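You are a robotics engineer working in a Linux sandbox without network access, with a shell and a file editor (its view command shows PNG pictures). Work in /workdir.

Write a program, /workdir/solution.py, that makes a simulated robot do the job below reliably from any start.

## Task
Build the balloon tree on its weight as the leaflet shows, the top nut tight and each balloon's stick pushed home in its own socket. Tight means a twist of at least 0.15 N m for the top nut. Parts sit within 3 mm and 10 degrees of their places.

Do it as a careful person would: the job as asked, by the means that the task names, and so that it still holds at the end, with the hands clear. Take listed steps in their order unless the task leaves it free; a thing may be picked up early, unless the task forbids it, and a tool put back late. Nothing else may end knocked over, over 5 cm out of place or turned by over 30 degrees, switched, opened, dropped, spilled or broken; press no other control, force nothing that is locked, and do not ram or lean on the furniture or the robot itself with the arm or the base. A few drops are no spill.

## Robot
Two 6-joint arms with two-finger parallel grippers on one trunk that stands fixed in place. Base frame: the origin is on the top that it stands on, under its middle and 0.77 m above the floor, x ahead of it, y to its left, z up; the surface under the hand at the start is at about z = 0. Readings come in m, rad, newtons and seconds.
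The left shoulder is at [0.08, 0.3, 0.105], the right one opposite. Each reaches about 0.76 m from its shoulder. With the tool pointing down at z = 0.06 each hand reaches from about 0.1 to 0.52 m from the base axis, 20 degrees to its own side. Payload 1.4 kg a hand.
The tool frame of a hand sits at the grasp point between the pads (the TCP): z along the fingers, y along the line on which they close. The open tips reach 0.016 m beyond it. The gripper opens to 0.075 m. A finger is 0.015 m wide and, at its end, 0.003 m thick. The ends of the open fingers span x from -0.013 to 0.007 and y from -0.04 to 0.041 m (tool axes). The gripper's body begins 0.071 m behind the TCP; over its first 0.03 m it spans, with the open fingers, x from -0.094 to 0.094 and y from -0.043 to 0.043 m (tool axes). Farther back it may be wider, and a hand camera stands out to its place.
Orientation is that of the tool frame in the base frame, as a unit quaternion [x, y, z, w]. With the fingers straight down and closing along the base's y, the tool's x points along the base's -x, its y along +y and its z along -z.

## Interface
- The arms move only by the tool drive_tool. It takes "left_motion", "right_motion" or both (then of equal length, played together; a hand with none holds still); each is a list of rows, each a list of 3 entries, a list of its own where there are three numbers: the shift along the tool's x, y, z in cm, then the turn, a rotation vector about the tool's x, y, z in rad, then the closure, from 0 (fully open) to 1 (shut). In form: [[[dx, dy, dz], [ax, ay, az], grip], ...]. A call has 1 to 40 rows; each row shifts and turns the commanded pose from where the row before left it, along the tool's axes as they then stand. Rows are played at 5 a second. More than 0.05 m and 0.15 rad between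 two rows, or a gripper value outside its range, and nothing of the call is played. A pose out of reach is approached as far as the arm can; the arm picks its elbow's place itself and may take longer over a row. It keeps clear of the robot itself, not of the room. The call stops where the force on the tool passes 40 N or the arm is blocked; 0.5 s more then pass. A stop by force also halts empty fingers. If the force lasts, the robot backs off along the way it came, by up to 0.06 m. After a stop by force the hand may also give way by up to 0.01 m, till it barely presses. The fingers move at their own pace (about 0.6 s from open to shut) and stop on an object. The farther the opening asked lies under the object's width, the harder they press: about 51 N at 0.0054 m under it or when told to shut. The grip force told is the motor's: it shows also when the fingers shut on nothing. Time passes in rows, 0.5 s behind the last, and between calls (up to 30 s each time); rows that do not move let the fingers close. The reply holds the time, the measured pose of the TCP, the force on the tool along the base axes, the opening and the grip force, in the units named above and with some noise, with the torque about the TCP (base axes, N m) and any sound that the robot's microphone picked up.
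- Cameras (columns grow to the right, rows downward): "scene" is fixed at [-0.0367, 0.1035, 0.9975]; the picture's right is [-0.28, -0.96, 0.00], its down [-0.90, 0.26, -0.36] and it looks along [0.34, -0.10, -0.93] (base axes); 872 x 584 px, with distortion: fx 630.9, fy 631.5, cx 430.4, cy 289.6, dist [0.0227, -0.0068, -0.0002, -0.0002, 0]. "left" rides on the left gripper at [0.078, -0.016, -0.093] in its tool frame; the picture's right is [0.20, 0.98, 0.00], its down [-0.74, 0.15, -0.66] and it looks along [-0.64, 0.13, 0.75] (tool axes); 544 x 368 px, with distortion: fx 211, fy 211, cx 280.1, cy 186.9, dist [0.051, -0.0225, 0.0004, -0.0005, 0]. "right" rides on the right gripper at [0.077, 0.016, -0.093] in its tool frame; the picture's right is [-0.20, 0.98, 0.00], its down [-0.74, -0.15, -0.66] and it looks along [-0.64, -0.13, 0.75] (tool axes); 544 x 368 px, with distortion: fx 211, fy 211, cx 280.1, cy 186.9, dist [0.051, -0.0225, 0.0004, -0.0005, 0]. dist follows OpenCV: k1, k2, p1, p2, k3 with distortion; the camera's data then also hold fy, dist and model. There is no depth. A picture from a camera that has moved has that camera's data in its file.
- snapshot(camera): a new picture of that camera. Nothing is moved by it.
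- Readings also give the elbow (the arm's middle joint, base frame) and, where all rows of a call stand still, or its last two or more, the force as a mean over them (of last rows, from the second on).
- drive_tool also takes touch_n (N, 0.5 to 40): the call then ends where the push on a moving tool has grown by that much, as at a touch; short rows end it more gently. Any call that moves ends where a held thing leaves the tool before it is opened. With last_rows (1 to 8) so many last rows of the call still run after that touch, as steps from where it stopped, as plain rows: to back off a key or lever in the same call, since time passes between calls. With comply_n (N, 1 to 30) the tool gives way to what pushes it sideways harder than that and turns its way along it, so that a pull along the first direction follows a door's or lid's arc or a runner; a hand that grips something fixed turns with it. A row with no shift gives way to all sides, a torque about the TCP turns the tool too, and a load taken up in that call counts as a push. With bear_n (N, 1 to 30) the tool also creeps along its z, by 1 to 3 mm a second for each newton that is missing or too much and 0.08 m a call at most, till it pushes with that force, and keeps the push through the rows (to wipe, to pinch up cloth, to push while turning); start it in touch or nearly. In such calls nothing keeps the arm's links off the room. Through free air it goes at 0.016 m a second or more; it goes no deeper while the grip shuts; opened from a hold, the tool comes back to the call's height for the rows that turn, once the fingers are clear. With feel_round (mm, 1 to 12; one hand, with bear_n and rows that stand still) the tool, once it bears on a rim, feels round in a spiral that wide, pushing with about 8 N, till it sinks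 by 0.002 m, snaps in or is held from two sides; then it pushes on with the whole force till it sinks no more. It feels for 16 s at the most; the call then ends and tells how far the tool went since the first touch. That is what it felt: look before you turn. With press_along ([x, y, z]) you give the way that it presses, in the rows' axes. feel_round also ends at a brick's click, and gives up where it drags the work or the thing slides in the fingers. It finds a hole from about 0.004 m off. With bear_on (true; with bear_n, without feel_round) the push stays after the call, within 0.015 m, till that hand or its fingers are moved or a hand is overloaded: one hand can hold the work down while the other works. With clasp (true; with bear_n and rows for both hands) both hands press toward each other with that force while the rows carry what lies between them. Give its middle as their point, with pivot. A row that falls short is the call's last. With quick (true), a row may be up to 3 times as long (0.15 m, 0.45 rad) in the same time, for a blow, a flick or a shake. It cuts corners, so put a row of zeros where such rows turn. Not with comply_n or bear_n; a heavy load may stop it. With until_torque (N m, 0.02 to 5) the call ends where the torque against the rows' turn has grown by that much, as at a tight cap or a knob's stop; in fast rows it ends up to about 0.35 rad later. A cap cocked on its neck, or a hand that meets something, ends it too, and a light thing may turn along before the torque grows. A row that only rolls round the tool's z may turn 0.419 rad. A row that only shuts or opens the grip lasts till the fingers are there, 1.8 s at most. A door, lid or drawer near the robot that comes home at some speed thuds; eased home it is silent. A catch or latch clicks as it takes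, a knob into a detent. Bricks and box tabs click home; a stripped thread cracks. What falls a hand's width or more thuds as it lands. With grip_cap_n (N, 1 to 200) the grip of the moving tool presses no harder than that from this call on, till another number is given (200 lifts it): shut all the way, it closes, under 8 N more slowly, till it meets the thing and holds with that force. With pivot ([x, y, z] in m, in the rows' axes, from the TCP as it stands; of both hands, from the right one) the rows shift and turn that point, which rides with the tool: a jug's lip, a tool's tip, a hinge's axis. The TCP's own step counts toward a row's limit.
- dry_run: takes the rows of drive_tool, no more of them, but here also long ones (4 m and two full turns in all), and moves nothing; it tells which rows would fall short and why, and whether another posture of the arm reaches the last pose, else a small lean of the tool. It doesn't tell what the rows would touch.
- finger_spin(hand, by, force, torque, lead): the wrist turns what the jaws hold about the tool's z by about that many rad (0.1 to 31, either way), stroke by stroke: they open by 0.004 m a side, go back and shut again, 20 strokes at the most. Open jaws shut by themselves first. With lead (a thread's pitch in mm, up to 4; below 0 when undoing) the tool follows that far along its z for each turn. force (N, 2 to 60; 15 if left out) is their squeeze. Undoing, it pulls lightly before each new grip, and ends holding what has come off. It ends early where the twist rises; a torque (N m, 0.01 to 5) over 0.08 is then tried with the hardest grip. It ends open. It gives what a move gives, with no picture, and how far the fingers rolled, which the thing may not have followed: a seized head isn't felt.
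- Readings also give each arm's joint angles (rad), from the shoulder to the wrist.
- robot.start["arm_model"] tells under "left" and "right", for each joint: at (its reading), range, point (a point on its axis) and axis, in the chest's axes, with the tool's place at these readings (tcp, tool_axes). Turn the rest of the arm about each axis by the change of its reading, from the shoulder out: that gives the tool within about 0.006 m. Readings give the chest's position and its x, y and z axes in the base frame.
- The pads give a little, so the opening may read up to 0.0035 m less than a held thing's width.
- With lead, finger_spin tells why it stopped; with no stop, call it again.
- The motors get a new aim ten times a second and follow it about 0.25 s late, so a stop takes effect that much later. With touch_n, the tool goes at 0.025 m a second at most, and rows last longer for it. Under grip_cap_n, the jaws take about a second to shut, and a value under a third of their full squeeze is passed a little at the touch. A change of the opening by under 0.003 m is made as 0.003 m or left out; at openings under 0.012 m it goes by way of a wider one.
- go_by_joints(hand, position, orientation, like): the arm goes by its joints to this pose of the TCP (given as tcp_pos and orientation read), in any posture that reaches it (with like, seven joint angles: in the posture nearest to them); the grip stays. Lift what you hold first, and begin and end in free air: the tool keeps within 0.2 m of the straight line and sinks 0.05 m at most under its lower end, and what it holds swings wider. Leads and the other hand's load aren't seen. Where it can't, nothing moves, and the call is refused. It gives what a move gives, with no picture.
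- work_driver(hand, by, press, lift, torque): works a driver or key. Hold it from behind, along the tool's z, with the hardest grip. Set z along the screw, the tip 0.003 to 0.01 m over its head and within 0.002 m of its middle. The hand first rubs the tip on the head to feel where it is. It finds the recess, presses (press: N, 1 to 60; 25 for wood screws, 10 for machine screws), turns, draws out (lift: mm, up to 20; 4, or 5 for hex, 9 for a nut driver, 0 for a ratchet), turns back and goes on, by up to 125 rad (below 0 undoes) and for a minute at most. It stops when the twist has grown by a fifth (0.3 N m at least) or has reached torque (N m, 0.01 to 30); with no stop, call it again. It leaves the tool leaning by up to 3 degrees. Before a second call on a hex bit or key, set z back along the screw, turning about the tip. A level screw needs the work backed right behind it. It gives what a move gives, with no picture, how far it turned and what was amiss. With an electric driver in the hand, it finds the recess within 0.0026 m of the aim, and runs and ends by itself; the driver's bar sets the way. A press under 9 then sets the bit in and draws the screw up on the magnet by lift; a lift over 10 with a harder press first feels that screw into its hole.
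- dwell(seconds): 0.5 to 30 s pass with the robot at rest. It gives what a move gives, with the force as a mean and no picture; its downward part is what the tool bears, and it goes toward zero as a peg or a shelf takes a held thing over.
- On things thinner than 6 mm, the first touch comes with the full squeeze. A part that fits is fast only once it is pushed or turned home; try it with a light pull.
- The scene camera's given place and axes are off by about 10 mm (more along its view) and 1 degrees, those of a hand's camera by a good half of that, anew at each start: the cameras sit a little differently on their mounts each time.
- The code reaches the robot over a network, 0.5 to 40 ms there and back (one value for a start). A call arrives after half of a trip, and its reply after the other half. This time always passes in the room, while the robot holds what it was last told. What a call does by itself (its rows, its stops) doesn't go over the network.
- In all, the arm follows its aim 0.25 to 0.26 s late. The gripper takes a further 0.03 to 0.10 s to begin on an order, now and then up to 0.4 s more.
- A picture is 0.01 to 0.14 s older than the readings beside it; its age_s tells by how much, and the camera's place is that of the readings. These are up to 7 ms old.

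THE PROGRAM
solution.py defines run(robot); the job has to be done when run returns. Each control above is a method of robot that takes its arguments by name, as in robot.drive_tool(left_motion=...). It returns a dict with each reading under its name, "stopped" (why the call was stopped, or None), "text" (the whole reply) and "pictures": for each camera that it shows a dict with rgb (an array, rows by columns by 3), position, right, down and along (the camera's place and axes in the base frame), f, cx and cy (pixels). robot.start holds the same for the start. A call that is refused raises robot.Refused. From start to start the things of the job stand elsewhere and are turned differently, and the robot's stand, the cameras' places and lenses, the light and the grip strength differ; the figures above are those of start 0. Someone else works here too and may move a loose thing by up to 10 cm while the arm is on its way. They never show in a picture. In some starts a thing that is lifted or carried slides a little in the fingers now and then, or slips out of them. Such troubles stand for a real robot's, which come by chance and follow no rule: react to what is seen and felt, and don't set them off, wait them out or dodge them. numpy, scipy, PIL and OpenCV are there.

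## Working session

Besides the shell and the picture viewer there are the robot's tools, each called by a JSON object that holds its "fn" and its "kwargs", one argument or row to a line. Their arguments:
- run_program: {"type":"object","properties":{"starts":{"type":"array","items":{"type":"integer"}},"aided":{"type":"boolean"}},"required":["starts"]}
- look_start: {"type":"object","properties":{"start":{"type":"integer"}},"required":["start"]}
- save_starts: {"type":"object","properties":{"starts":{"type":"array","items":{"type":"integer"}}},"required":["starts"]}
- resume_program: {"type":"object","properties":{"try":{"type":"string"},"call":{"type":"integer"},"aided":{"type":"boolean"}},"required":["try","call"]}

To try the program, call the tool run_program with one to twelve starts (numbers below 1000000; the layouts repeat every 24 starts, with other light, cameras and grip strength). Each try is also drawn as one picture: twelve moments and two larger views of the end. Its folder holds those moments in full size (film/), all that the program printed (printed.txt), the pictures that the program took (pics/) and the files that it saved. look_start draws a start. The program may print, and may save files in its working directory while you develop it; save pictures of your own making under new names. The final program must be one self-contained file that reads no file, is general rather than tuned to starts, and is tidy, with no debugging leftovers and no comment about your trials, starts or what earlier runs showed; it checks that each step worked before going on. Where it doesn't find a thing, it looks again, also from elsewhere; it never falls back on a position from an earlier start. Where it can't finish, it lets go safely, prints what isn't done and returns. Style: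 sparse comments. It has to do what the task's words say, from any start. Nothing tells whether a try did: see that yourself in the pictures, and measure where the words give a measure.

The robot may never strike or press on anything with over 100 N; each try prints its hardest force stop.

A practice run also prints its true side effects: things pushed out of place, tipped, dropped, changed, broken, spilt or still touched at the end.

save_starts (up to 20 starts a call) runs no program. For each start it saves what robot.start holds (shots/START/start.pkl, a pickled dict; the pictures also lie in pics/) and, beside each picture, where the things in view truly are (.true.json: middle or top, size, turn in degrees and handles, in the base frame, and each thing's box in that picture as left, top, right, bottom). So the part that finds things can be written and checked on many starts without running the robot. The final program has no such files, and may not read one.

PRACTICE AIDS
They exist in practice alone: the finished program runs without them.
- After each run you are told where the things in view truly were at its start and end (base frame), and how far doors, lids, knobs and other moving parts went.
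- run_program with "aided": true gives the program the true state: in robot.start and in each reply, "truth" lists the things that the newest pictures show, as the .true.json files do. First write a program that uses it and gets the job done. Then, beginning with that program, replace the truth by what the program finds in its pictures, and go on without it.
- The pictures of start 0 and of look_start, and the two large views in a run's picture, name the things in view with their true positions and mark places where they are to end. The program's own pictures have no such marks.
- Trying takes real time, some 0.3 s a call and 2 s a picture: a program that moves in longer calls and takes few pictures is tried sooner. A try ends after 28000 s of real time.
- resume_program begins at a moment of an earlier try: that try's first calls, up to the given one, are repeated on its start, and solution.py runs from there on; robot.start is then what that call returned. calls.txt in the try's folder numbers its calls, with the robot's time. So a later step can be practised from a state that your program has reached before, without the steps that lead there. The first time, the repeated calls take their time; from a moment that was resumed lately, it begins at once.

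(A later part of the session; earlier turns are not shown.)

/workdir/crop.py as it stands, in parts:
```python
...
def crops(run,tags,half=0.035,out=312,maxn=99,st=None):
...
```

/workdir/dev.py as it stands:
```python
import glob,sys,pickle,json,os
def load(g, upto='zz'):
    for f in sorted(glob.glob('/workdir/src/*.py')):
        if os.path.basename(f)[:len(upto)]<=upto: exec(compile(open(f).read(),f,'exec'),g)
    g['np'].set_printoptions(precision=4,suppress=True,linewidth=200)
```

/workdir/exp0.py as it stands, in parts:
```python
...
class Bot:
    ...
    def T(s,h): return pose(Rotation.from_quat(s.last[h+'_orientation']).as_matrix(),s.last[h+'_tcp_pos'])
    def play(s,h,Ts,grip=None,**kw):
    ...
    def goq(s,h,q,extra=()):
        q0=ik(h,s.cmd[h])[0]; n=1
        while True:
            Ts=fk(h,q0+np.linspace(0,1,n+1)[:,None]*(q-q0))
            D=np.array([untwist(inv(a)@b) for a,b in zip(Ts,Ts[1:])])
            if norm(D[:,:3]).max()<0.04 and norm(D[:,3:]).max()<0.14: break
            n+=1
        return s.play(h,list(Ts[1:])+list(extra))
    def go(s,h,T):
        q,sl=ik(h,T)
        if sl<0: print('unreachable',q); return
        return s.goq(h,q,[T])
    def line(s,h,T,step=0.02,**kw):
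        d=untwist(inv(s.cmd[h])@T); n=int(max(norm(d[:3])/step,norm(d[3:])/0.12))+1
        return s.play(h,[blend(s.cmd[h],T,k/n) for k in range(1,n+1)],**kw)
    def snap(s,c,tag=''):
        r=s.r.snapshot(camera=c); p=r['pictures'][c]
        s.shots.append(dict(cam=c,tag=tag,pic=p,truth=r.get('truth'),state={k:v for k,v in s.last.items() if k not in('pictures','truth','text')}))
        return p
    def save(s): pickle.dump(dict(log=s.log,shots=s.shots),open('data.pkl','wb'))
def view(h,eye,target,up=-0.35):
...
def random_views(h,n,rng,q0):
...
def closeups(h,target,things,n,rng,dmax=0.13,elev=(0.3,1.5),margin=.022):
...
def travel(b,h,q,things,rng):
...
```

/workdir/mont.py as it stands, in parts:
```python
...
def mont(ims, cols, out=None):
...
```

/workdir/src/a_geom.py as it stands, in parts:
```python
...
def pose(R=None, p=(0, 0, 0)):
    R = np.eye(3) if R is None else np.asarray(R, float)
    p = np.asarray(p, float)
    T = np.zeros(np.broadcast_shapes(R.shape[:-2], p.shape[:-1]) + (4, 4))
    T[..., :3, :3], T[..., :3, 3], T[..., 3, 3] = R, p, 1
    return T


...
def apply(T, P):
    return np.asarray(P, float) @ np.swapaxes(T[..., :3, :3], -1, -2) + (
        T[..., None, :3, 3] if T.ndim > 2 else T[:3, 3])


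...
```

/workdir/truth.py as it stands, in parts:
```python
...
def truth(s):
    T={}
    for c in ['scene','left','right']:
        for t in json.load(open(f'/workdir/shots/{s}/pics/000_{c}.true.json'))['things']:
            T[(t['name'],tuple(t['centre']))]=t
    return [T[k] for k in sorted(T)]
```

```bash
cd /workdir && cat exp0.py && cat solution.py && cat truth.py mont.py crop.py && ls runs runs/008_start23 runs/008_start23/pics | head -100
```

```text
import dev,pickle,json,sys; dev.load(globals(),'a')
CAM={'left':pose(frame([-0.643,0.133,0.754],[0.203,0.979,0]),[0.0775,-0.016,-0.0938]),
     'right':pose(frame([-0.643,-0.133,0.754],[-0.203,0.979,0]),[0.0775,0.016,-0.0929])}
class Bot:
    def __init__(s,robot):
        s.r=robot; s.last=robot.start; s.log=[]; s.shots=[]
        s.cmd={h:s.T(h) for h in('left','right')}; s.grip={'left':0,'right':0}
    def q(s,h): return np.delete(s.last[h+'_joint angles'],2)
    def T(s,h): return pose(Rotation.from_quat(s.last[h+'_orientation']).as_matrix(),s.last[h+'_tcp_pos'])
    def play(s,h,Ts,grip=None,**kw):
        if grip is not None: s.grip[h]=grip
        rows=[]
        for T in Ts:
            d=untwist(inv(s.cmd[h])@T); rows.append([list(map(float,d[:3]*100)),list(map(float,d[3:])),float(s.grip[h])]); s.cmd[h]=T
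        for i in range(0,len(rows),40):
            s.last=s.r.drive_tool(**{h+'_motion':rows[i:i+40]},**kw)
            odd=s.odd()
            if s.last['stopped'] or odd: print(s.last['t'],'STOP',s.last['stopped'],odd)
            if s.last['stopped'] or np.abs(ik(h,s.cmd[h])[0]-s.q(h)).max()>.15 and i+40>=len(rows): s.cmd[h]=fk(h,s.q(h)); break
        s.log.append(dict(h=h,qc=ik(h,s.cmd[h])[0],q=s.q(h),f=s.last[h+'_ft_force'],m=s.last[h+'_wrist_torque'],t=s.last['t']))
        return s.last
    def odd(s):
        std=('tcp_pos','orientation','ft_force','wrist_torque','finger_gap','grip_force','joint angles','elbow','mean force','chest','joints allow')
        return [l for l in s.last['text'].split('\n') if not l.startswith('t:') and not any(k in l.split(':')[0] for k in std)]
    def goq(s,h,q,extra=()):
        q0=ik(h,s.cmd[h])[0]; n=1
        while True:
            Ts=fk(h,q0+np.linspace(0,1,n+1)[:,None]*(q-q0))
            D=np.array([untwist(inv(a)@b) for a,b in zip(Ts,Ts[1:])])
            if norm(D[:,:3]).max()<0.04 and norm(D[:,3:]).max()<0.14: break
            n+=1
        return s.play(h,list(Ts[1:])+list(extra))
    def go(s,h,T):
        q,sl=ik(h,T)
        if sl<0: print('unreachable',q); return
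        return s.goq(h,q,[T])
    def line(s,h,T,step=0.02,**kw):
        d=untwist(inv(s.cmd[h])@T); n=int(max(norm(d[:3])/step,norm(d[3:])/0.12))+1
        return s.play(h,[blend(s.cmd[h],T,k/n) for k in range(1,n+1)],**kw)
    def snap(s,c,tag=''):
        r=s.r.snapshot(camera=c); p=r['pictures'][c]
        s.shots.append(dict(cam=c,tag=tag,pic=p,truth=r.get('truth'),state={k:v for k,v in s.last.items() if k not in('pictures','truth','text')}))
        return p
    def save(s): pickle.dump(dict(log=s.log,shots=s.shots),open('data.pkl','wb'))
def view(h,eye,target,up=-0.35):
    best=None
    for a in np.linspace(-PI,PI,73):
        C=pose(frame(np.array(target)-eye,[0.1,1,0])@rz(a)@rx(up),eye)
        T=C@inv(CAM[h]); q,sl=ik(h,T)
        sc=min(sl,0.15)*10-abs(q[5])*0.2-abs(q[4]-PI/2)*0.3
        if best is None or sc>best[0]: best=(sc,T,sl)
    0 and print('view',eye,'tcp',best[1][:3,3],'z',best[1][:3,2],'slack',round(best[2],2))
    return best[1]
HULL=np.array([[0,.045,.016],[0,-.045,.016],[.1,0,-.085],[.1,0,-.11]]+[[x,y,-.07] for x in(-.095,0) for y in(-.1,.1)]+[[-.12,0,-.17]])
def safe(h,q):
    P=apply(fk(h,q),HULL)
    floor=np.where((P[...,1]>-0.16),0.17,0.075)
    side=P[...,1]*(1 if h=='left' else -1)
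    return ((P[...,2]>floor)&(P[...,0]<0.47+0.4*P[...,2])&(side>-0.08)&(np.hypot(P[...,0]-0.02,P[...,1])>0.1)).all(-1)
def random_views(h,n,rng,q0):
    out=[];sg=1 if h=='left' else -1
    while len(out)<n:
        q=rng.uniform([-.2,-.6,.8,.2,.9,-1.7],[1.1,.9,2.3,1.45,2.2,1.7])
        if out and np.abs(q-q0).max()>1.3: continue
        C=fk(h,q)@CAM[h]; d=C[:3,:3]@unit([0,-.45,1])
        if d[2]>-0.55 or C[2,3]>0.36: continue
        t=C[:3,3]-d*C[2,3]/d[2]
        if not(0.2<t[0]<0.55 and -0.1<t[1]*sg<0.3): continue
        if not safe(h,q0+np.linspace(0,1,20)[:,None]*(q-q0)).all(): continue
        out.append(q);q0=q
    return out
def dense_hull():
    P=[[.1,y,z] for y in(-.035,.035) for z in(-.075,-.11)]
    for s in np.linspace(0,1,6):
        for sg in(1,-1):
            for x in(0.007,-.013-.07*s,-.003-.035*s):
                P+=[[x,sg*.038,.016-.087*s],[x,sg*(.042+.055*s),.016-.087*s]]
    P+=[[x,y,-.072] for x in(-.09,-.04,0.01) for y in(-.1,-.05,0,.05,.1)]+[[-.12,0,-.17],[.04,0,-.13],[.07,0,-.11]]
    return np.array(P)
DH=dense_hull()
def clearance(h,q,things):
    P=apply(fk(h,q),DH); c=np.minimum(P[...,2],0.49+0.4*P[...,2]-P[...,0]); c=np.minimum(c,np.hypot(P[...,0]-0.02,P[...,1])-0.07)
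    for t in things:
        ce=np.array(t['centre']); sz=np.array(t['size'])/2
        if 'leaflet' in t['name']: continue
        if t['tilt']>8:
            c=np.minimum(c,np.maximum(norm((P-ce)[...,:2])-sz.max()*1.2,P[...,2]-ce[2]-0.025)); continue
        L=np.abs((P-ce)@rz(np.radians(t['yaw'])))
        if 'weight' in t['name']:
            c=np.minimum(c,np.maximum(norm(L[...,:2])-.01,P[...,2]-.128)); L[...,2]=np.abs(P[...,2]-.02); sz[2]=.02
        c=np.minimum(c,(L-sz).max(-1))
    W=links(h,q)[4][...,:3,3]-[.06,.3 if h=='left' else -.3,0]; a=q[...,0]*(-1 if h=='left' else 1)
    rad=W[...,0]*np.cos(a)+W[...,1]*np.sin(a)
    return np.where((rad>.16)&(q[...,2]<2.35),c.min(-1),-1)
def closeups(h,target,things,n,rng,dmax=0.13,elev=(0.3,1.5),margin=.022):
    N=12000; az=rng.uniform(-PI,PI,N); el=rng.uniform(*elev,N); d=rng.uniform(.06,dmax,N)
    v=np.c_[np.cos(az)*np.cos(el),np.sin(az)*np.cos(el),np.sin(el)]
    C=pose(frame(-v,rng.normal(size=(N,3)))@rx(-rng.uniform(0.15,.33,N))@ry(rng.uniform(-.4,.4,N)),target+v*d[:,None])
    q,sl=ik(h,C@inv(CAM[h])); ok=sl>.08; q,v,d=q[ok],v[ok],d[ok]
    ok=clearance(h,q,things)>margin; q,v,d=q[ok],v[ok],d[ok]
    out=[];vs=[]
    for k in range(n):
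        if not len(q): break
        sep=np.min([angle(v,u) for u in vs],0) if vs else 0*d
        i=np.argmax(np.minimum(sep,1.0)-d*8); out.append(q[i]); vs.append(v[i])
    return out
def travel(b,h,q,things,rng):
    q0=ik(h,b.cmd[h])[0]; s=np.linspace(0,1,25)[:,None]
    ok=lambda a,c: clearance(h,a+s*(c-a),things).min()>.018
    if not ok(q0,q):
        for k in range(300):
            m=np.clip((q0+q)/2+rng.normal(size=6)*[.2,.3,.3,.3,.2,.2]+[0,-.2,-.1,0,0,0],Q_LOW+.1,Q_HIGH-.1)
            if ok(q0,m) and ok(m,q): b.goq(h,m); break
        else: return False
    b.goq(h,q,[fk(h,q)]*2); return True
import sys; sys.path.insert(0,'/workdir')
from exp0 import *
def run(robot):
    b=Bot(robot)
    rng=np.random.default_rng(int(abs(robot.start['pictures']['scene']['position'][0])*1e4))
    park={}
    for h,sg in(('left',1),('right',-1)):
        p=b.T(h)[:3,3]
        b.line(h,pose(ry(PI-0.15),p+[0,0,0.035]))
        b.line(h,pose(ry(PI-0.6),[p[0],p[1],0.26]))
        park[h]=ik(h,pose(ry(PI-0.6),[0.36,0.33*sg,0.27]))[0]
        b.goq(h,park[h])
    b.snap('scene'); things=robot.start['truth']
    for h in('right','left'):
        for q in random_views(h,10,rng,park[h]):
            travel(b,h,q,things,rng) and b.snap(h,"cal")
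        b.goq(h,park[h])
        seen=set()
        for t in things:
            c=np.array(t['centre']); n=t['name']
            if 'b' in n.split()[-1][:2] and n.split()[-1] in('block','board') or 'leaflet' in n: continue
            if 'weight' in n:
                tg=[c+[0,0,.05],c-[0,0,.02]] if h=='right' else []
            elif (c[1]>0.03)!=(h=='left') or (n,t['tilt']>8) in seen: continue
            else: tg=[c]
            seen.add((n,t['tilt']>8))
            for g in tg:
                for q in closeups(h,g,things,4,rng,dmax=.17 if 'balloon' in n else .13,elev=(0,1.5)):
                    if travel(b,h,q,things,rng): b.snap(h,n)
        travel(b,h,park[h],things,rng)
        b.go(h,pose(ry(PI-0.75),[0.34,0.25*(1 if h=='left' else -1),0.3]))
        for g in(0,.33,.66,1,0):
            b.play(h,[b.cmd[h]]*4,grip=g); b.snap(h,'fingers')
        b.goq(h,park[h])
    # the hands look at each other
    b.go('right',pose(rz(.5)@ry(PI-0.7),[0.33,-0.12,0.27]))
    for roll in(-1.9,-.9,0,.9,1.9):
        q=ik('right',pose(rz(.5)@ry(PI-0.7),[0.33,-0.12,0.27]))[0]; q[5]=roll; b.goq('right',q,[fk('right',q)]*2)
        tg=apply(links('right',q)[4],[0,0,.1])
        b.snap('scene','mutual')
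        for eye in([0.33,0.17,0.25],[0.22,0.18,0.36]):
            if eye[2]>.3 and roll not in(0,1.9): continue
            b.go('left',view('left',np.array(eye),tg,-.35)); b.snap('left','mutual')
    b.save()
import json,pickle
def truth(s):
    T={}
    for c in ['scene','left','right']:
        for t in json.load(open(f'/workdir/shots/{s}/pics/000_{c}.true.json'))['things']:
            T[(t['name'],tuple(t['centre']))]=t
    return [T[k] for k in sorted(T)]
import sys, cv2, numpy as np
def mont(ims, cols, out=None):
    h=max(i.shape[0] for i in ims); w=max(i.shape[1] for i in ims)
    rows=(len(ims)+cols-1)//cols
    M=np.zeros((rows*h,cols*w,3),np.uint8)
    for k,i in enumerate(ims):
        M[k//cols*h:k//cols*h+i.shape[0],k%cols*w:k%cols*w+i.shape[1]]=i
    if out: cv2.imwrite(out,M)
    return M
from exp0 import *
from mont import *
def crops(run,tags,half=0.035,out=312,maxn=99,st=None):
    D=pickle.load(open(run+'/data.pkl','rb')); res=[]
    for i,s in enumerate(D['shots']):
        if not any(t in s['tag'] for t in tags) or not s['truth']: continue
        p=s['pic']; best=None
        for t in s['truth']:
            if t['name']!=s['tag']: continue
            d=np.array(t['centre'])-p['position']+([0,0,.04] if 'weight' in t['name'] else 0)
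            if best is None or norm(d)<norm(best): best=d
        if best is None or norm(best)>.22: continue
        R=frame(best,np.cross(best,EZ)); Rc=np.stack([p['right'],p['down'],p['along']],1); f=out/2/(half/norm(best))
        K=np.array([[p['f'],0,p['cx']],[0,p['f'],p['cy']],[0,0,1]])
        m=cv2.initUndistortRectifyMap(K,p['dist'],R.T@Rc,np.array([[f,0,out/2],[0,f,out/2],[0,0,1]]),(out,out),cv2.CV_32FC1)
        im=cv2.remap(p['rgb'][...,::-1],*m,cv2.INTER_CUBIC); cv2.putText(im,run[-2:]+':%d'%i,(2,12),0,.45,(0,255,0)); res.append(im)
    return res[:maxn]
runs:
003_start3
004_start0
005_start13
006_start13
006_start18
006_start6
007_start23
007_start5
007_start8
007_start9
008_start23
008_start5
008_start8

runs/008_start23:
calls.txt
data.pkl
film
film.png
pics
printed.txt
solution.py

runs/008_start23/pics:
000_left.json
000_left.png
000_right.json
000_right.png
000_scene.json
000_scene.png
008_scene.json
008_scene.png
010_right.json
010_right.png
012_right.json
012_right.png
015_right.json
015_right.png
017_right.json
017_right.png
020_right.json
020_right.png
022_right.json
022_right.png
024_right.json
024_right.png
027_right.json
027_right.png
029_right.json
029_right.png
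032_right.json
032_right.png
037_right.json
037_right.png
041_right.json
041_right.png
045_right.json
045_right.png
049_right.json
049_right.png
053_right.json
053_right.png
056_right.json
056_right.png
060_right.json
060_right.png
064_right.json
064_right.png
071_right.json
071_right.png
073_right.json
073_right.png
075_right.json
075_right.png
077_right.json
077_right.png
080_right.json
080_right.png
084_left.json
084_left.png
086_left.json
086_left.png
088_left.json
088_left.png
091_left.json
091_left.png
093_left.json
093_left.png
095_left.json
095_left.png
098_left.json
098_left.png
100_left.json
100_left.png
106_left.json
106_left.png
108_left.json
108_left.png
110_left.json
```

View /workdir/start0/pics/000_scene.png

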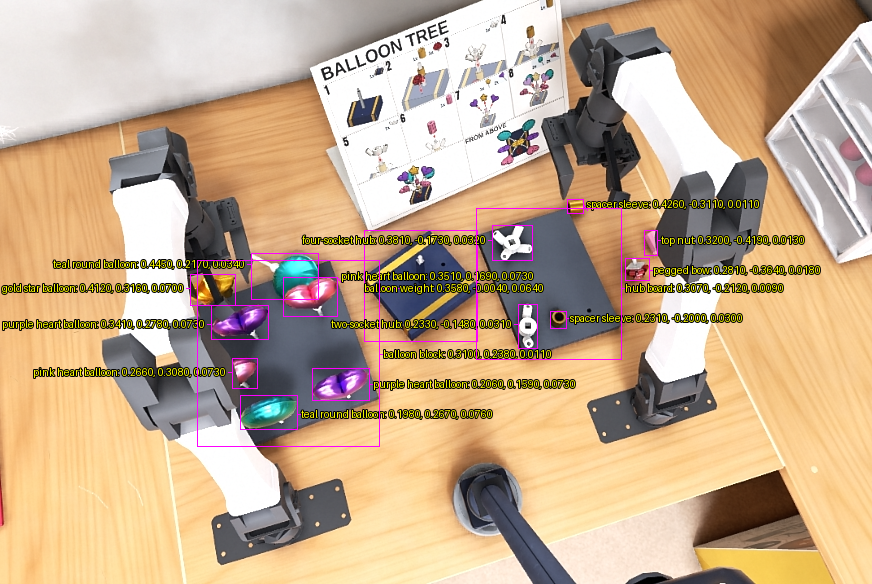

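```bash
cd /workdir && ls v start0 start0/pics && python3 -c "
from truth import *
for s in range(24):
    print('---',s)
    for t in truth(s):
        if 'leaflet' in t['name']: continue
        print('  ',t['name'][:22].ljust(22),t['centre'],t['yaw'],t['tilt'])
" | head -90
```

```text
start0:
pics

start0/pics:
000_left.json
000_left.png
000_right.json
000_right.png
000_scene.json
000_scene.png

v:
a.png
b.png
c.png
--- 0
   balloon block          [0.31, 0.238, 0.011] -86.0 0
   balloon weight         [0.358, -0.004, 0.064] 22.0 0
   four-socket hub        [0.381, -0.173, 0.032] -88.0 0
   gold star balloon      [0.412, 0.316, 0.07] -85.0 1
   hub board              [0.307, -0.212, 0.009] -88.0 0
   pegged bow             [0.281, -0.364, 0.018] -58.0 129
   pink heart balloon     [0.266, 0.308, 0.073] -86.0 3
   pink heart balloon     [0.351, 0.169, 0.073] -86.0 0
   purple heart balloon   [0.206, 0.159, 0.073] -86.0 2
   purple heart balloon   [0.341, 0.278, 0.073] -86.0 2
   spacer sleeve          [0.231, -0.2, 0.03] -76.0 0
   spacer sleeve          [0.426, -0.311, 0.011] -8.0 90
   teal round balloon     [0.198, 0.267, 0.076] -86.0 2
   teal round balloon     [0.445, 0.217, 0.034] 135.0 83
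   top nut                [0.32, -0.419, 0.013] -88.0 90
   two-socket hub         [0.233, -0.148, 0.031] 161.0 0
--- 1
   balloon block          [0.302, 0.294, 0.011] -87.0 0
   balloon weight         [0.243, 0.037, 0.064] 21.0 0
   four-socket hub        [0.385, -0.123, 0.032] -87.0 0
   gold star balloon      [0.407, 0.371, 0.07] -87.0 0
   hub board              [0.313, -0.164, 0.009] -87.0 0
   pegged bow             [0.244, -0.319, 0.02] 79.0 180
   pink heart balloon     [0.26, 0.365, 0.073] -87.0 2
   pink heart balloon     [0.339, 0.225, 0.073] -32.0 1
   purple heart balloon   [0.183, 0.144, 0.011] 110.0 83
   purple heart balloon   [0.334, 0.335, 0.073] -77.0 2
   spacer sleeve          [0.351, -0.222, 0.03] 69.0 0
   spacer sleeve          [0.39, 0.013, 0.012] 105.0 0
   teal round balloon     [0.19, 0.325, 0.076] -87.0 2
   teal round balloon     [0.409, 0.261, 0.076] -87.0 2
   top nut                [0.299, -0.277, 0.013] -27.0 90
   two-socket hub         [0.268, -0.172, 0.031] 20.0 4
--- 2
   balloon block          [0.31, 0.246, 0.011] -90.0 0
   balloon weight         [0.252, 0.028, 0.064] -9.0 0
   four-socket hub        [0.38, -0.181, 0.032] -90.0 0
   gold star balloon      [0.471, 0.365, 0.012] -173.0 82
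   hub board              [0.305, -0.218, 0.009] -90.0 0
   pegged bow             [0.229, -0.318, 0.016] 63.0 39
   pink heart balloon     [0.272, 0.316, 0.073] -91.0 3
   pink heart balloon     [0.344, 0.175, 0.073] -90.0 3
   purple heart balloon   [0.2, 0.175, 0.073] -90.0 2
   purple heart balloon   [0.344, 0.283, 0.073] -90.0 2
   spacer sleeve          [0.254, -0.146, 0.03] -49.0 0
   spacer sleeve          [0.386, -0.297, 0.03] -2.0 0
   teal round balloon     [0.199, 0.283, 0.076] -90.0 2
   teal round balloon     [0.416, 0.207, 0.076] -88.0 3
   top nut                [0.339, -0.327, 0.013] -107.0 90
   two-socket hub         [0.31, -0.197, 0.031] -67.0 0
--- 3
   balloon block          [0.315, 0.236, 0.011] -88.0 0
   balloon weight         [0.371, 0.0, 0.064] -166.0 0
   four-socket hub        [0.38, -0.181, 0.032] -90.0 0
   gold star balloon      [0.449, 0.351, 0.021] 145.0 100
   hub board              [0.305, -0.218, 0.009] -90.0 0
   pegged bow             [0.23, -0.263, 0.025] -90.0 0
   pink heart balloon     [0.274, 0.306, 0.073] -88.0 2
   pink heart balloon     [0.351, 0.164, 0.073] -88.0 3
   purple heart balloon   [0.207, 0.161, 0.073] -88.0 3
   purple heart balloon   [0.348, 0.274, 0.073] -88.0 2
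   spacer sleeve          [0.235, -0.194, 0.03] 77.0 0
   spacer sleeve          [0.443, -0.237, 0.012] 152.0 0
   teal round balloon     [0.204, 0.268, 0.076] -88.0 2
   teal round balloon     [0.423, 0.201, 0.076] -88.0 2
   top nut                [0.257, -0.148, 0.031] -5.0 90
   two-socket hub         [0.298, -0.149, 0.03] 91.0 2
--- 4
   balloon block          [0.311, 0.296, 0.011] -90.0 0
   balloon weight         [0.329, 0.049, 0.064] -13.0 0
   four-socket hub        [0.38, -0.127, 0.032] -87.0 0
   gold star balloon      [0.402, 0.317, 0.034] -159.0 82
   hub board              [0.307, -0.168, 0.009] -87.0 0
   pegged bow             [0.235, -0.217, 0.025] -87.0 0
   pink heart balloon     [0.273, 0.369, 0.073] -89.0 2
   pink heart balloon     [0.347, 0.224, 0.073] -36.0 0
   purple heart balloon   [0.201, 0.225, 0.073] -90.0 2
   purple heart balloon   [0.349, 0.332, 0.073] -85.0 2
   spacer sleeve          [0.284, -0.215, 0.03] -177.0 0
   spacer sleeve          [0.449, -0.033, 0.012] -147.0 0
   teal round balloon     [0.169, 0.33, 0.021] -45.0 98
   teal round balloon     [0.417, 0.258, 0.076] -90.0 2
   top nut                [0.284, -0.272, 0.021] -87.0 128
   two-socket hub         [0.303, -0.1, 0.03] 79.0 1
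--- 5
   balloon block          [0.316, 0.294, 0.011] -91.0 0
   balloon weight         [0.338, 0.057, 0.064] 14.0 0
   four-socket hub        [0.393, -0.11, 0.032] -89.0 0
   gold star balloon      [0.425, 0.364, 0.07] -91.0 0Traceback (most recent call last):
  File "<string>", line 7, in <module>
    print('  ',t['name'][:22].ljust(22),t['centre'],t['yaw'],t['tilt'])
    ~~~~~^^^^^^^^^^^^^^^^^^^^^^^^^^^^^^^^^^^^^^^^^^^^^^^^^^^^^^^^^^^^^^
BrokenPipeError: [Errno 32] Broken pipe
```

```bash
cd /workdir && ls runs/005_start13/pics/*.png && python3 -c "
import cv2,glob
from mont import *
fs=sorted(glob.glob('runs/005_start13/pics/*.png'))
ims=[cv2.imread(f)[::-1,::-1] for f in fs if 'scene' not in f][2:]
print(len(ims))
mont([cv2.resize(i,None,fx=.6,fy=.6) for i in ims],4,'v/a.png')
from crop import *
r=crops('runs/007_start23',['bow','sleeve','hub','nut'])
print(len(r)); mont(r,5,'v/b.png')
"
```

```text
runs/005_start13/pics/000_left.png
runs/005_start13/pics/000_right.png
runs/005_start13/pics/000_scene.png
runs/005_start13/pics/041_right.png
runs/005_start13/pics/043_right.png
runs/005_start13/pics/046_right.png
runs/005_start13/pics/048_right.png
runs/005_start13/pics/050_right.png
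runs/005_start13/pics/053_right.png
runs/005_start13/pics/055_right.png
runs/005_start13/pics/057_right.png
8
20
```

View /workdir/v/a.png

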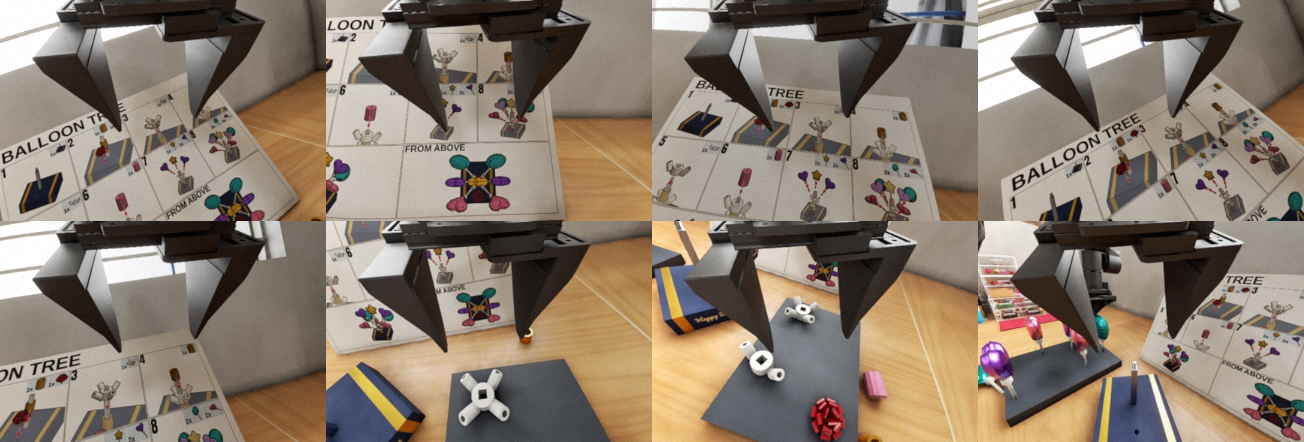

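View /workdir/v/b.png

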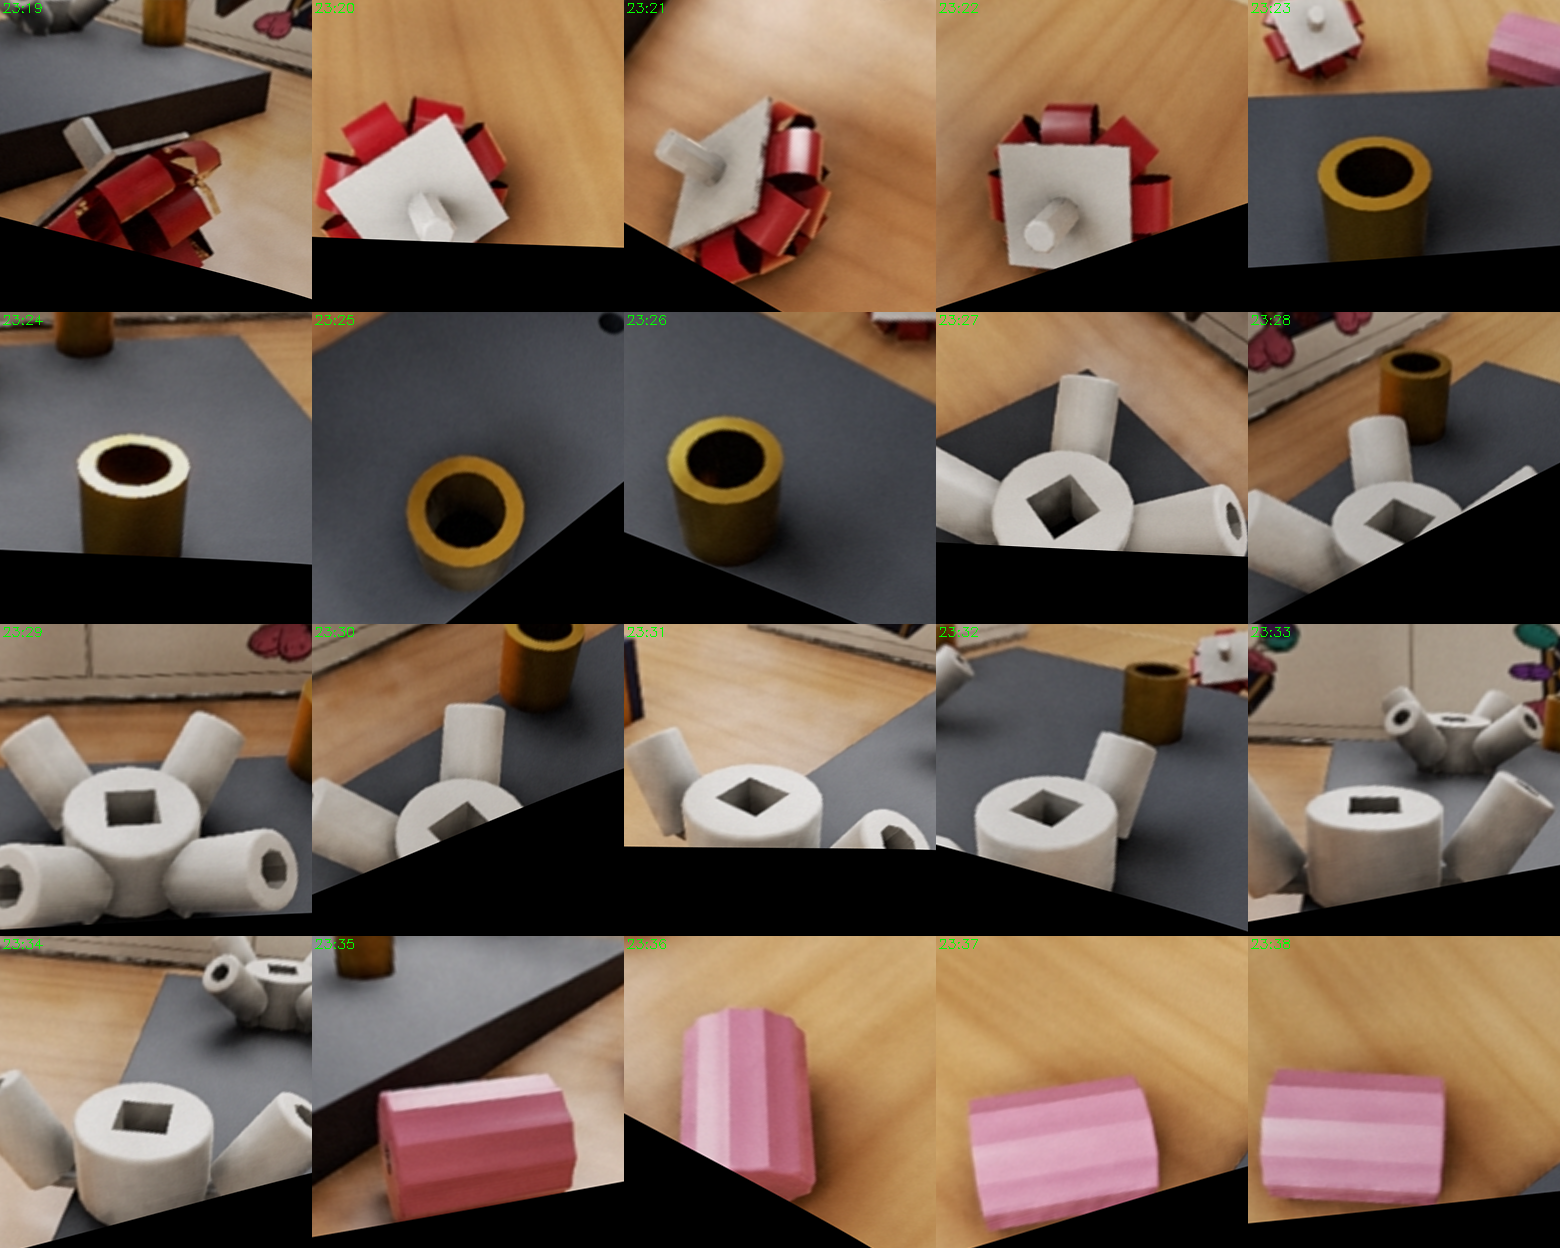

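```bash
cd /workdir && sed -i 's/rx(-rng.uniform(0.15,.33,N))/rx(-rng.uniform(0.3,.45,N))/' exp0.py && cat > solution.py <<'EOF'
import sys; sys.path.insert(0,'/workdir')
from exp0 import *
def run(robot):
    b=Bot(robot)
    try: body(robot,b)
    finally: b.save()
def body(robot,b):
    rng=np.random.default_rng(int(abs(robot.start['pictures']['scene']['position'][0])*1e4))
    park={}
    for h,sg in(('left',1),('right',-1)):
        p=b.T(h)[:3,3]
        b.line(h,pose(ry(PI-0.15),p+[0,0,0.035]))
        b.line(h,pose(ry(PI-0.6),[p[0],p[1],0.26]))
        park[h]=ik(h,pose(ry(PI-0.6),[0.36,0.33*sg,0.27]))[0]
        b.goq(h,park[h])
    b.snap('scene'); things=b.shots[-1]['truth']
    for h in('right','left'):
        for q in random_views(h,8,rng,park[h]):
            travel(b,h,q,things,rng) and b.snap(h,"cal")
        b.goq(h,park[h])
        seen=set()
        for t in things:
            c=np.array(t['centre']); n=t['name']
            if n.split()[-1] in('block','board','weight') or 'leaflet' in n: continue
            if (c[1]>0.03)!=(h=='left') or (n,t['tilt']>8) in seen: continue
            seen.add((n,t['tilt']>8))
            for q in closeups(h,c,things,5 if 'hub' in n or 'balloon' in n else 3,rng,dmax=.19 if 'balloon' in n else .16,elev=(0,1.5)):
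                if travel(b,h,q,things,rng): b.snap(h,n)
        travel(b,h,park[h],things,rng)
    F=lambda h: print(h,b.last['t'],b.last[h+'_tcp_pos'],b.last.get(h+'_mean force',b.last[h+'_ft_force']),b.last[h+'_finger_gap'],b.last[h+'_grip_force'])
    # grip a standing balloon by its body
    h='left'; t=min([t for t in things if t['name'].endswith('balloon') and t['tilt']<8],key=lambda t:abs(np.hypot(t['centre'][0]-.06,t['centre'][1]-.3)-.29))
    c=np.array(t['centre']); R=rz(np.radians(t['yaw']))@ry(PI)
    if ik(h,pose(R,[c[0],c[1],.16]))[1]<0: R=R@rz(PI)
    b.go(h,pose(ry(-.3)@R,[c[0],c[1],.22])); b.line(h,pose(R,[c[0],c[1],.165])); b.snap(h,'above'); b.line(h,pose(R,[c[0],c[1],.113]),.01); F(h)
    b.play(h,[b.cmd[h]]*4,grip=1); F(h); b.snap(h,'held')
    b.line(h,pose(R,[c[0],c[1],.165]),.005); F(h); b.snap(h,'held')
    b.line(h,pose(ry(-.6)@R,[c[0]+.02,c[1],.3]))
    for roll in(1.5,.75,0,-.75,-1.5):
        q=ik(h,pose(rz(-.7)@ry(PI-0.9),[0.3,0.1,0.3]))[0]; q[5]=roll; b.goq(h,q,[fk(h,q)]*2)
        tg=apply(fk(h,q),[0,0,.06])
        b.go('right',view('right',tg+[-.06,-.15,0.0],tg,-.4)); b.snap('right','shown'); b.snap('left','held')
    b.goq('right',park['right']); b.goq(h,ik(h,pose(ry(PI-0.7),[0.36,0.33,0.33]))[0])
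    # push the weight
    h='right'; w=[t for t in things if 'weight' in t['name']][0]; c=np.array(w['centre'])
    R=rz(.9)@ry(PI-.15)
    b.play(h,[b.cmd[h]]*2,grip=1)
    p=c*[1,1,0]+[-.11,-.04,0]
    b.go(h,pose(rz(.9)@ry(PI-.5),p+[0,0,.2])); b.line(h,pose(R,p+[0,0,.045]),.02)
    for k in range(7):
        p=p+[.02,0,0]; b.line(h,pose(R,p+[0,0,.045]),.005); F(h)
    b.line(h,pose(R,p+[-.03,0,.045])); b.line(h,pose(rz(.9)@ry(PI-.5),p+[-.05,0,.2])); b.goq(h,park[h])
    b.snap('scene')
EOF
```

```text
(no output)
```

{"fn": "run_program", "kwargs": {
  "starts": [2,4,3],
  "aided": true
}}

```text
start 2: the program ran to its end; ended at 240 s after 159 calls; force stops 0; side effects: wj balloon5 is still touched; picture: runs/009_start2/film.png
truly, at the start (base frame, m): balloon weight middle [0.252, 0.028, 0.064], turned -9.0 degrees; pegged bow middle [0.229, -0.318, 0.016], turned 63.0 degrees; spacer sleeve middle [0.254, -0.146, 0.03], turned -49.0 degrees; four-socket hub middle [0.38, -0.181, 0.032], turned -90.0 degrees; spacer sleeve middle [0.386, -0.297, 0.03], turned -2.0 degrees; two-socket hub middle [0.31, -0.197, 0.031], turned -67.0 degrees; pink heart balloon middle [0.272, 0.316, 0.073], turned -91.0 degrees; pink heart balloon middle [0.344, 0.175, 0.073], turned -90.0 degrees; teal round balloon middle [0.199, 0.283, 0.076], turned -90.0 degrees; teal round balloon middle [0.416, 0.207, 0.076], turned -88.0 degrees; purple heart balloon middle [0.2, 0.175, 0.073], turned -90.0 degrees; purple heart balloon middle [0.344, 0.283, 0.073], turned -90.0 degrees; gold star balloon middle [0.471, 0.365, 0.012], turned -173.0 degrees; top nut middle [0.339, -0.327, 0.013], turned -107.0 degrees; balloon block middle [0.31, 0.246,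 0.011], turned -90.0 degrees; hub board middle [0.305, -0.218, 0.009], turned -90.0 degrees
truly, at the end (base frame, m): balloon weight middle [0.334, 0.042, 0.064], turned -7.0 degrees; pegged bow middle [0.229, -0.318, 0.016], turned 63.0 degrees; spacer sleeve middle [0.254, -0.146, 0.03], turned -49.0 degrees; four-socket hub middle [0.38, -0.181, 0.032], turned -90.0 degrees; spacer sleeve middle [0.386, -0.297, 0.03], turned -2.0 degrees; two-socket hub middle [0.31, -0.197, 0.031], turned -67.0 degrees; pink heart balloon middle [0.272, 0.316, 0.073], turned -91.0 degrees; pink heart balloon middle [0.344, 0.175, 0.073], turned -90.0 degrees; teal round balloon middle [0.199, 0.283, 0.076], turned -90.0 degrees; teal round balloon middle [0.416, 0.207, 0.076], turned -88.0 degrees; purple heart balloon middle [0.2, 0.175, 0.073], turned -90.0 degrees; purple heart balloon middle [0.385, 0.33, 0.297], turned -1.0 degrees; gold star balloon middle [0.471, 0.365, 0.012], turned -173.0 degrees; top nut middle [0.339, -0.327, 0.013], turned -107.0 degrees; hub board middle [0.305, -0.218, 0.009], turned -90.0 degrees; balloon block middle [0.31, 0.246, 0.011], turned -90.0 degrees
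left 183.8 [0.3441, 0.2825, 0.1183] [1.9, -1.3, 3.1] 0.075 0.1
left 185.6 [0.3458, 0.2823, 0.1175] [2.63, -1.25, 4.06] 0.0307 51.9
left 188.3 [0.3437, 0.283, 0.163] [-5.1, 0.3, -5.5] 0.0307 52.1
right 225.8 [0.1595, -0.0169, 0.0476] [-3.5, -4.9, -1.3] 0.0 37.8
right 227.1 [0.1745, -0.0186, 0.0465] [-8.0, -8.4, -0.8] 0.0 37.5
right 228.6 [0.1876, -0.0195, 0.0478] [-6.7, -7.2, -1.0] 0.0 37.4
right 229.8 [0.204, -0.0211, 0.0481] [-9.0, -7.7, 0.4] 0.0 37.9
right 231.2 [0.2216, -0.0187, 0.0486] [-9.3, -5.7, -2.3] 0.0 37.3
right 232.5 [0.2413, -0.0168, 0.0484] [-9.9, -6.5, -2.7] 0.0 37.5
right 234.0 [0.2622, -0.0148, 0.0486] [-10.2, -7.9, -2.3] 0.0 37.7

start 4: the program ran to its end; ended at 242 s after 149 calls; force stops 0; side effects: wj balloon5 is still touched; picture: runs/009_start4/film.png
truly, at the start (base frame, m): balloon weight middle [0.329, 0.049, 0.064], turned -13.0 degrees; pegged bow middle [0.235, -0.217, 0.025], turned -87.0 degrees; spacer sleeve middle [0.284, -0.215, 0.03], turned -177.0 degrees; four-socket hub middle [0.38, -0.127, 0.032], turned -87.0 degrees; spacer sleeve middle [0.449, -0.033, 0.012], turned -147.0 degrees; two-socket hub middle [0.303, -0.1, 0.03], turned 79.0 degrees; pink heart balloon middle [0.273, 0.369, 0.073], turned -89.0 degrees; pink heart balloon middle [0.347, 0.224, 0.073], turned -36.0 degrees; teal round balloon middle [0.169, 0.33, 0.021], turned -45.0 degrees; teal round balloon middle [0.417, 0.258, 0.076], turned -90.0 degrees; purple heart balloon middle [0.201, 0.225, 0.073], turned -90.0 degrees; purple heart balloon middle [0.349, 0.332, 0.073], turned -85.0 degrees; gold star balloon middle [0.402, 0.317, 0.034], turned -159.0 degrees; top nut middle [0.284, -0.272, 0.021], turned -87.0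 degrees; balloon block middle [0.311, 0.296, 0.011], turned -90.0 degrees; hub board middle [0.307, -0.168, 0.009], turned -87.0 degrees
truly, at the end (base frame, m): balloon weight middle [0.418, 0.062, 0.064], turned -7.0 degrees; pegged bow middle [0.235, -0.217, 0.025], turned -87.0 degrees; spacer sleeve middle [0.284, -0.215, 0.03], turned -177.0 degrees; four-socket hub middle [0.38, -0.127, 0.032], turned -87.0 degrees; spacer sleeve middle [0.449, -0.033, 0.012], turned -147.0 degrees; two-socket hub middle [0.303, -0.1, 0.03], turned 79.0 degrees; pink heart balloon middle [0.273, 0.369, 0.073], turned -89.0 degrees; pink heart balloon middle [0.347, 0.224, 0.073], turned -36.0 degrees; teal round balloon middle [0.169, 0.33, 0.021], turned -45.0 degrees; teal round balloon middle [0.417, 0.258, 0.076], turned -90.0 degrees; purple heart balloon middle [0.201, 0.225, 0.073], turned -90.0 degrees; purple heart balloon middle [0.385, 0.332, 0.288], turned -1.0 degrees; gold star balloon middle [0.402, 0.317, 0.034], turned -159.0 degrees; top nut middle [0.303, -0.393, 0.013], turned 69.0 degrees; hub board middle [0.307, -0.168, 0.009], turned -87.0 degrees; balloon block middle [0.311, 0.296, 0.011], turned -90.0 degrees
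left 184.6 [0.3476, 0.3326, 0.118] [0.0, -1.1, 2.6] 0.0749 0.1
left 186.3 [0.35, 0.3327, 0.1174] [0.93, -0.14, 3.33] 0.0306 50.8
left 189.1 [0.3475, 0.3327, 0.1636] [-5.2, 0.3, -4.3] 0.0306 50.6
right 227.3 [0.2365, 0.0057, 0.0464] [-5.4, -5.5, -2.0] 0.0 36.5
right 228.6 [0.2445, 0.0055, 0.0485] [-8.5, -7.4, -0.4] 0.0 36.0
right 230.1 [0.2577, 0.0033, 0.0505] [-10.6, -8.1, 0.3] 0.0 36.3
right 231.7 [0.2784, 0.0042, 0.0508] [-10.5, -7.5, 0.4] 0.0 36.3
right 233.2 [0.2992, 0.0064, 0.0501] [-12.1, -8.3, -0.8] 0.0 35.8
right 234.7 [0.3188, 0.008, 0.0502] [-11.6, -6.8, 0.7] 0.0 36.3
right 236.3 [0.3409, 0.0103, 0.0507] [-13.2, -7.2, -0.5] 0.0 36.1

start 3: the program ran to its end; ended at 278 s after 171 calls; force stops 0; side effects: wj balloon5 is still touched; picture: runs/009_start3/film.png
truly, at the start (base frame, m): balloon weight middle [0.371, 0.0, 0.064], turned -166.0 degrees; pegged bow middle [0.23, -0.263, 0.025], turned -90.0 degrees; spacer sleeve middle [0.235, -0.194, 0.03], turned 77.0 degrees; four-socket hub middle [0.38, -0.181, 0.032], turned -90.0 degrees; spacer sleeve middle [0.443, -0.237, 0.012], turned 152.0 degrees; two-socket hub middle [0.298, -0.149, 0.03], turned 91.0 degrees; pink heart balloon middle [0.274, 0.306, 0.073], turned -88.0 degrees; pink heart balloon middle [0.351, 0.164, 0.073], turned -88.0 degrees; teal round balloon middle [0.204, 0.268, 0.076], turned -88.0 degrees; teal round balloon middle [0.423, 0.201, 0.076], turned -88.0 degrees; purple heart balloon middle [0.207, 0.161, 0.073], turned -88.0 degrees; purple heart balloon middle [0.348, 0.274, 0.073], turned -88.0 degrees; gold star balloon middle [0.449, 0.351, 0.021], turned 145.0 degrees; top nut middle [0.257, -0.148, 0.031], turned -5.0 degrees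; balloon block middle [0.315, 0.236, 0.011], turned -88.0 degrees; hub board middle [0.305, -0.218, 0.009], turned -90.0 degrees
truly, at the end (base frame, m): balloon weight middle [0.454, -0.003, 0.064], turned -170.0 degrees; pegged bow middle [0.23, -0.263, 0.025], turned -90.0 degrees; spacer sleeve middle [0.235, -0.194, 0.03], turned 77.0 degrees; four-socket hub middle [0.38, -0.181, 0.032], turned -90.0 degrees; spacer sleeve middle [0.443, -0.237, 0.012], turned 152.0 degrees; two-socket hub middle [0.298, -0.149, 0.03], turned 91.0 degrees; pink heart balloon middle [0.274, 0.306, 0.073], turned -88.0 degrees; pink heart balloon middle [0.351, 0.164, 0.073], turned -88.0 degrees; teal round balloon middle [0.204, 0.268, 0.076], turned -88.0 degrees; teal round balloon middle [0.423, 0.201, 0.076], turned -88.0 degrees; purple heart balloon middle [0.207, 0.161, 0.073], turned -88.0 degrees; purple heart balloon middle [0.389, 0.334, 0.3], turned -1.0 degrees; gold star balloon middle [0.449, 0.351, 0.021], turned 145.0 degrees; top nut middle [0.257, -0.148, 0.031], turned -5.0 degrees; hub board middle [0.305, -0.218, 0.009], turned -90.0 degrees; balloon block middle [0.315, 0.236, 0.011], turned -88.0 degrees
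left 221.7 [0.3454, 0.2743, 0.1165] [2.7, -2.4, 2.3] 0.0749 0.1
left 223.4 [0.3478, 0.2737, 0.1162] [2.4, -1.61, 2.76] 0.0308 52.9
left 226.2 [0.3479, 0.2737, 0.164] [-5.2, -0.3, -4.1] 0.0308 52.6
right 264.1 [0.2759, -0.0413, 0.0463] [-5.8, -5.4, -1.9] 0.0 39.3
right 265.6 [0.2884, -0.0428, 0.0484] [-8.9, -6.6, -1.5] 0.0 39.7
right 267.0 [0.3057, -0.041, 0.0484] [-10.1, -5.3, -0.7] 0.0 39.7
right 268.5 [0.3239, -0.0378, 0.049] [-10.5, -6.2, -1.3] 0.0 39.4
right 270.0 [0.3427, -0.0359, 0.0506] [-12.4, -4.2, -1.2] 0.0 39.2
right 271.3 [0.3638, -0.0356, 0.0508] [-11.9, -5.4, -1.3] 0.0 39.6
right 272.9 [0.3814, -0.0315, 0.0509] [-13.4, -5.0, -1.2] 0.0 39.5
```

```bash
cd /workdir && cat runs/009_start*/printed.txt | grep -i stop; python3 -c "
from crop import *
r=[]
for s in (2,4,3): r+=crops('runs/009_start%d'%s,['balloon'],half=.075,out=260)
print(len(r)); mont(r[::2][:30],6,'v/a.png')
r=[]
for s in (2,4,3): r+=crops('runs/009_start%d'%s,['nut','bow'],half=.028,out=260)
print(len(r)); mont(r,6,'v/b.png')
"
```

```text
25
18
```

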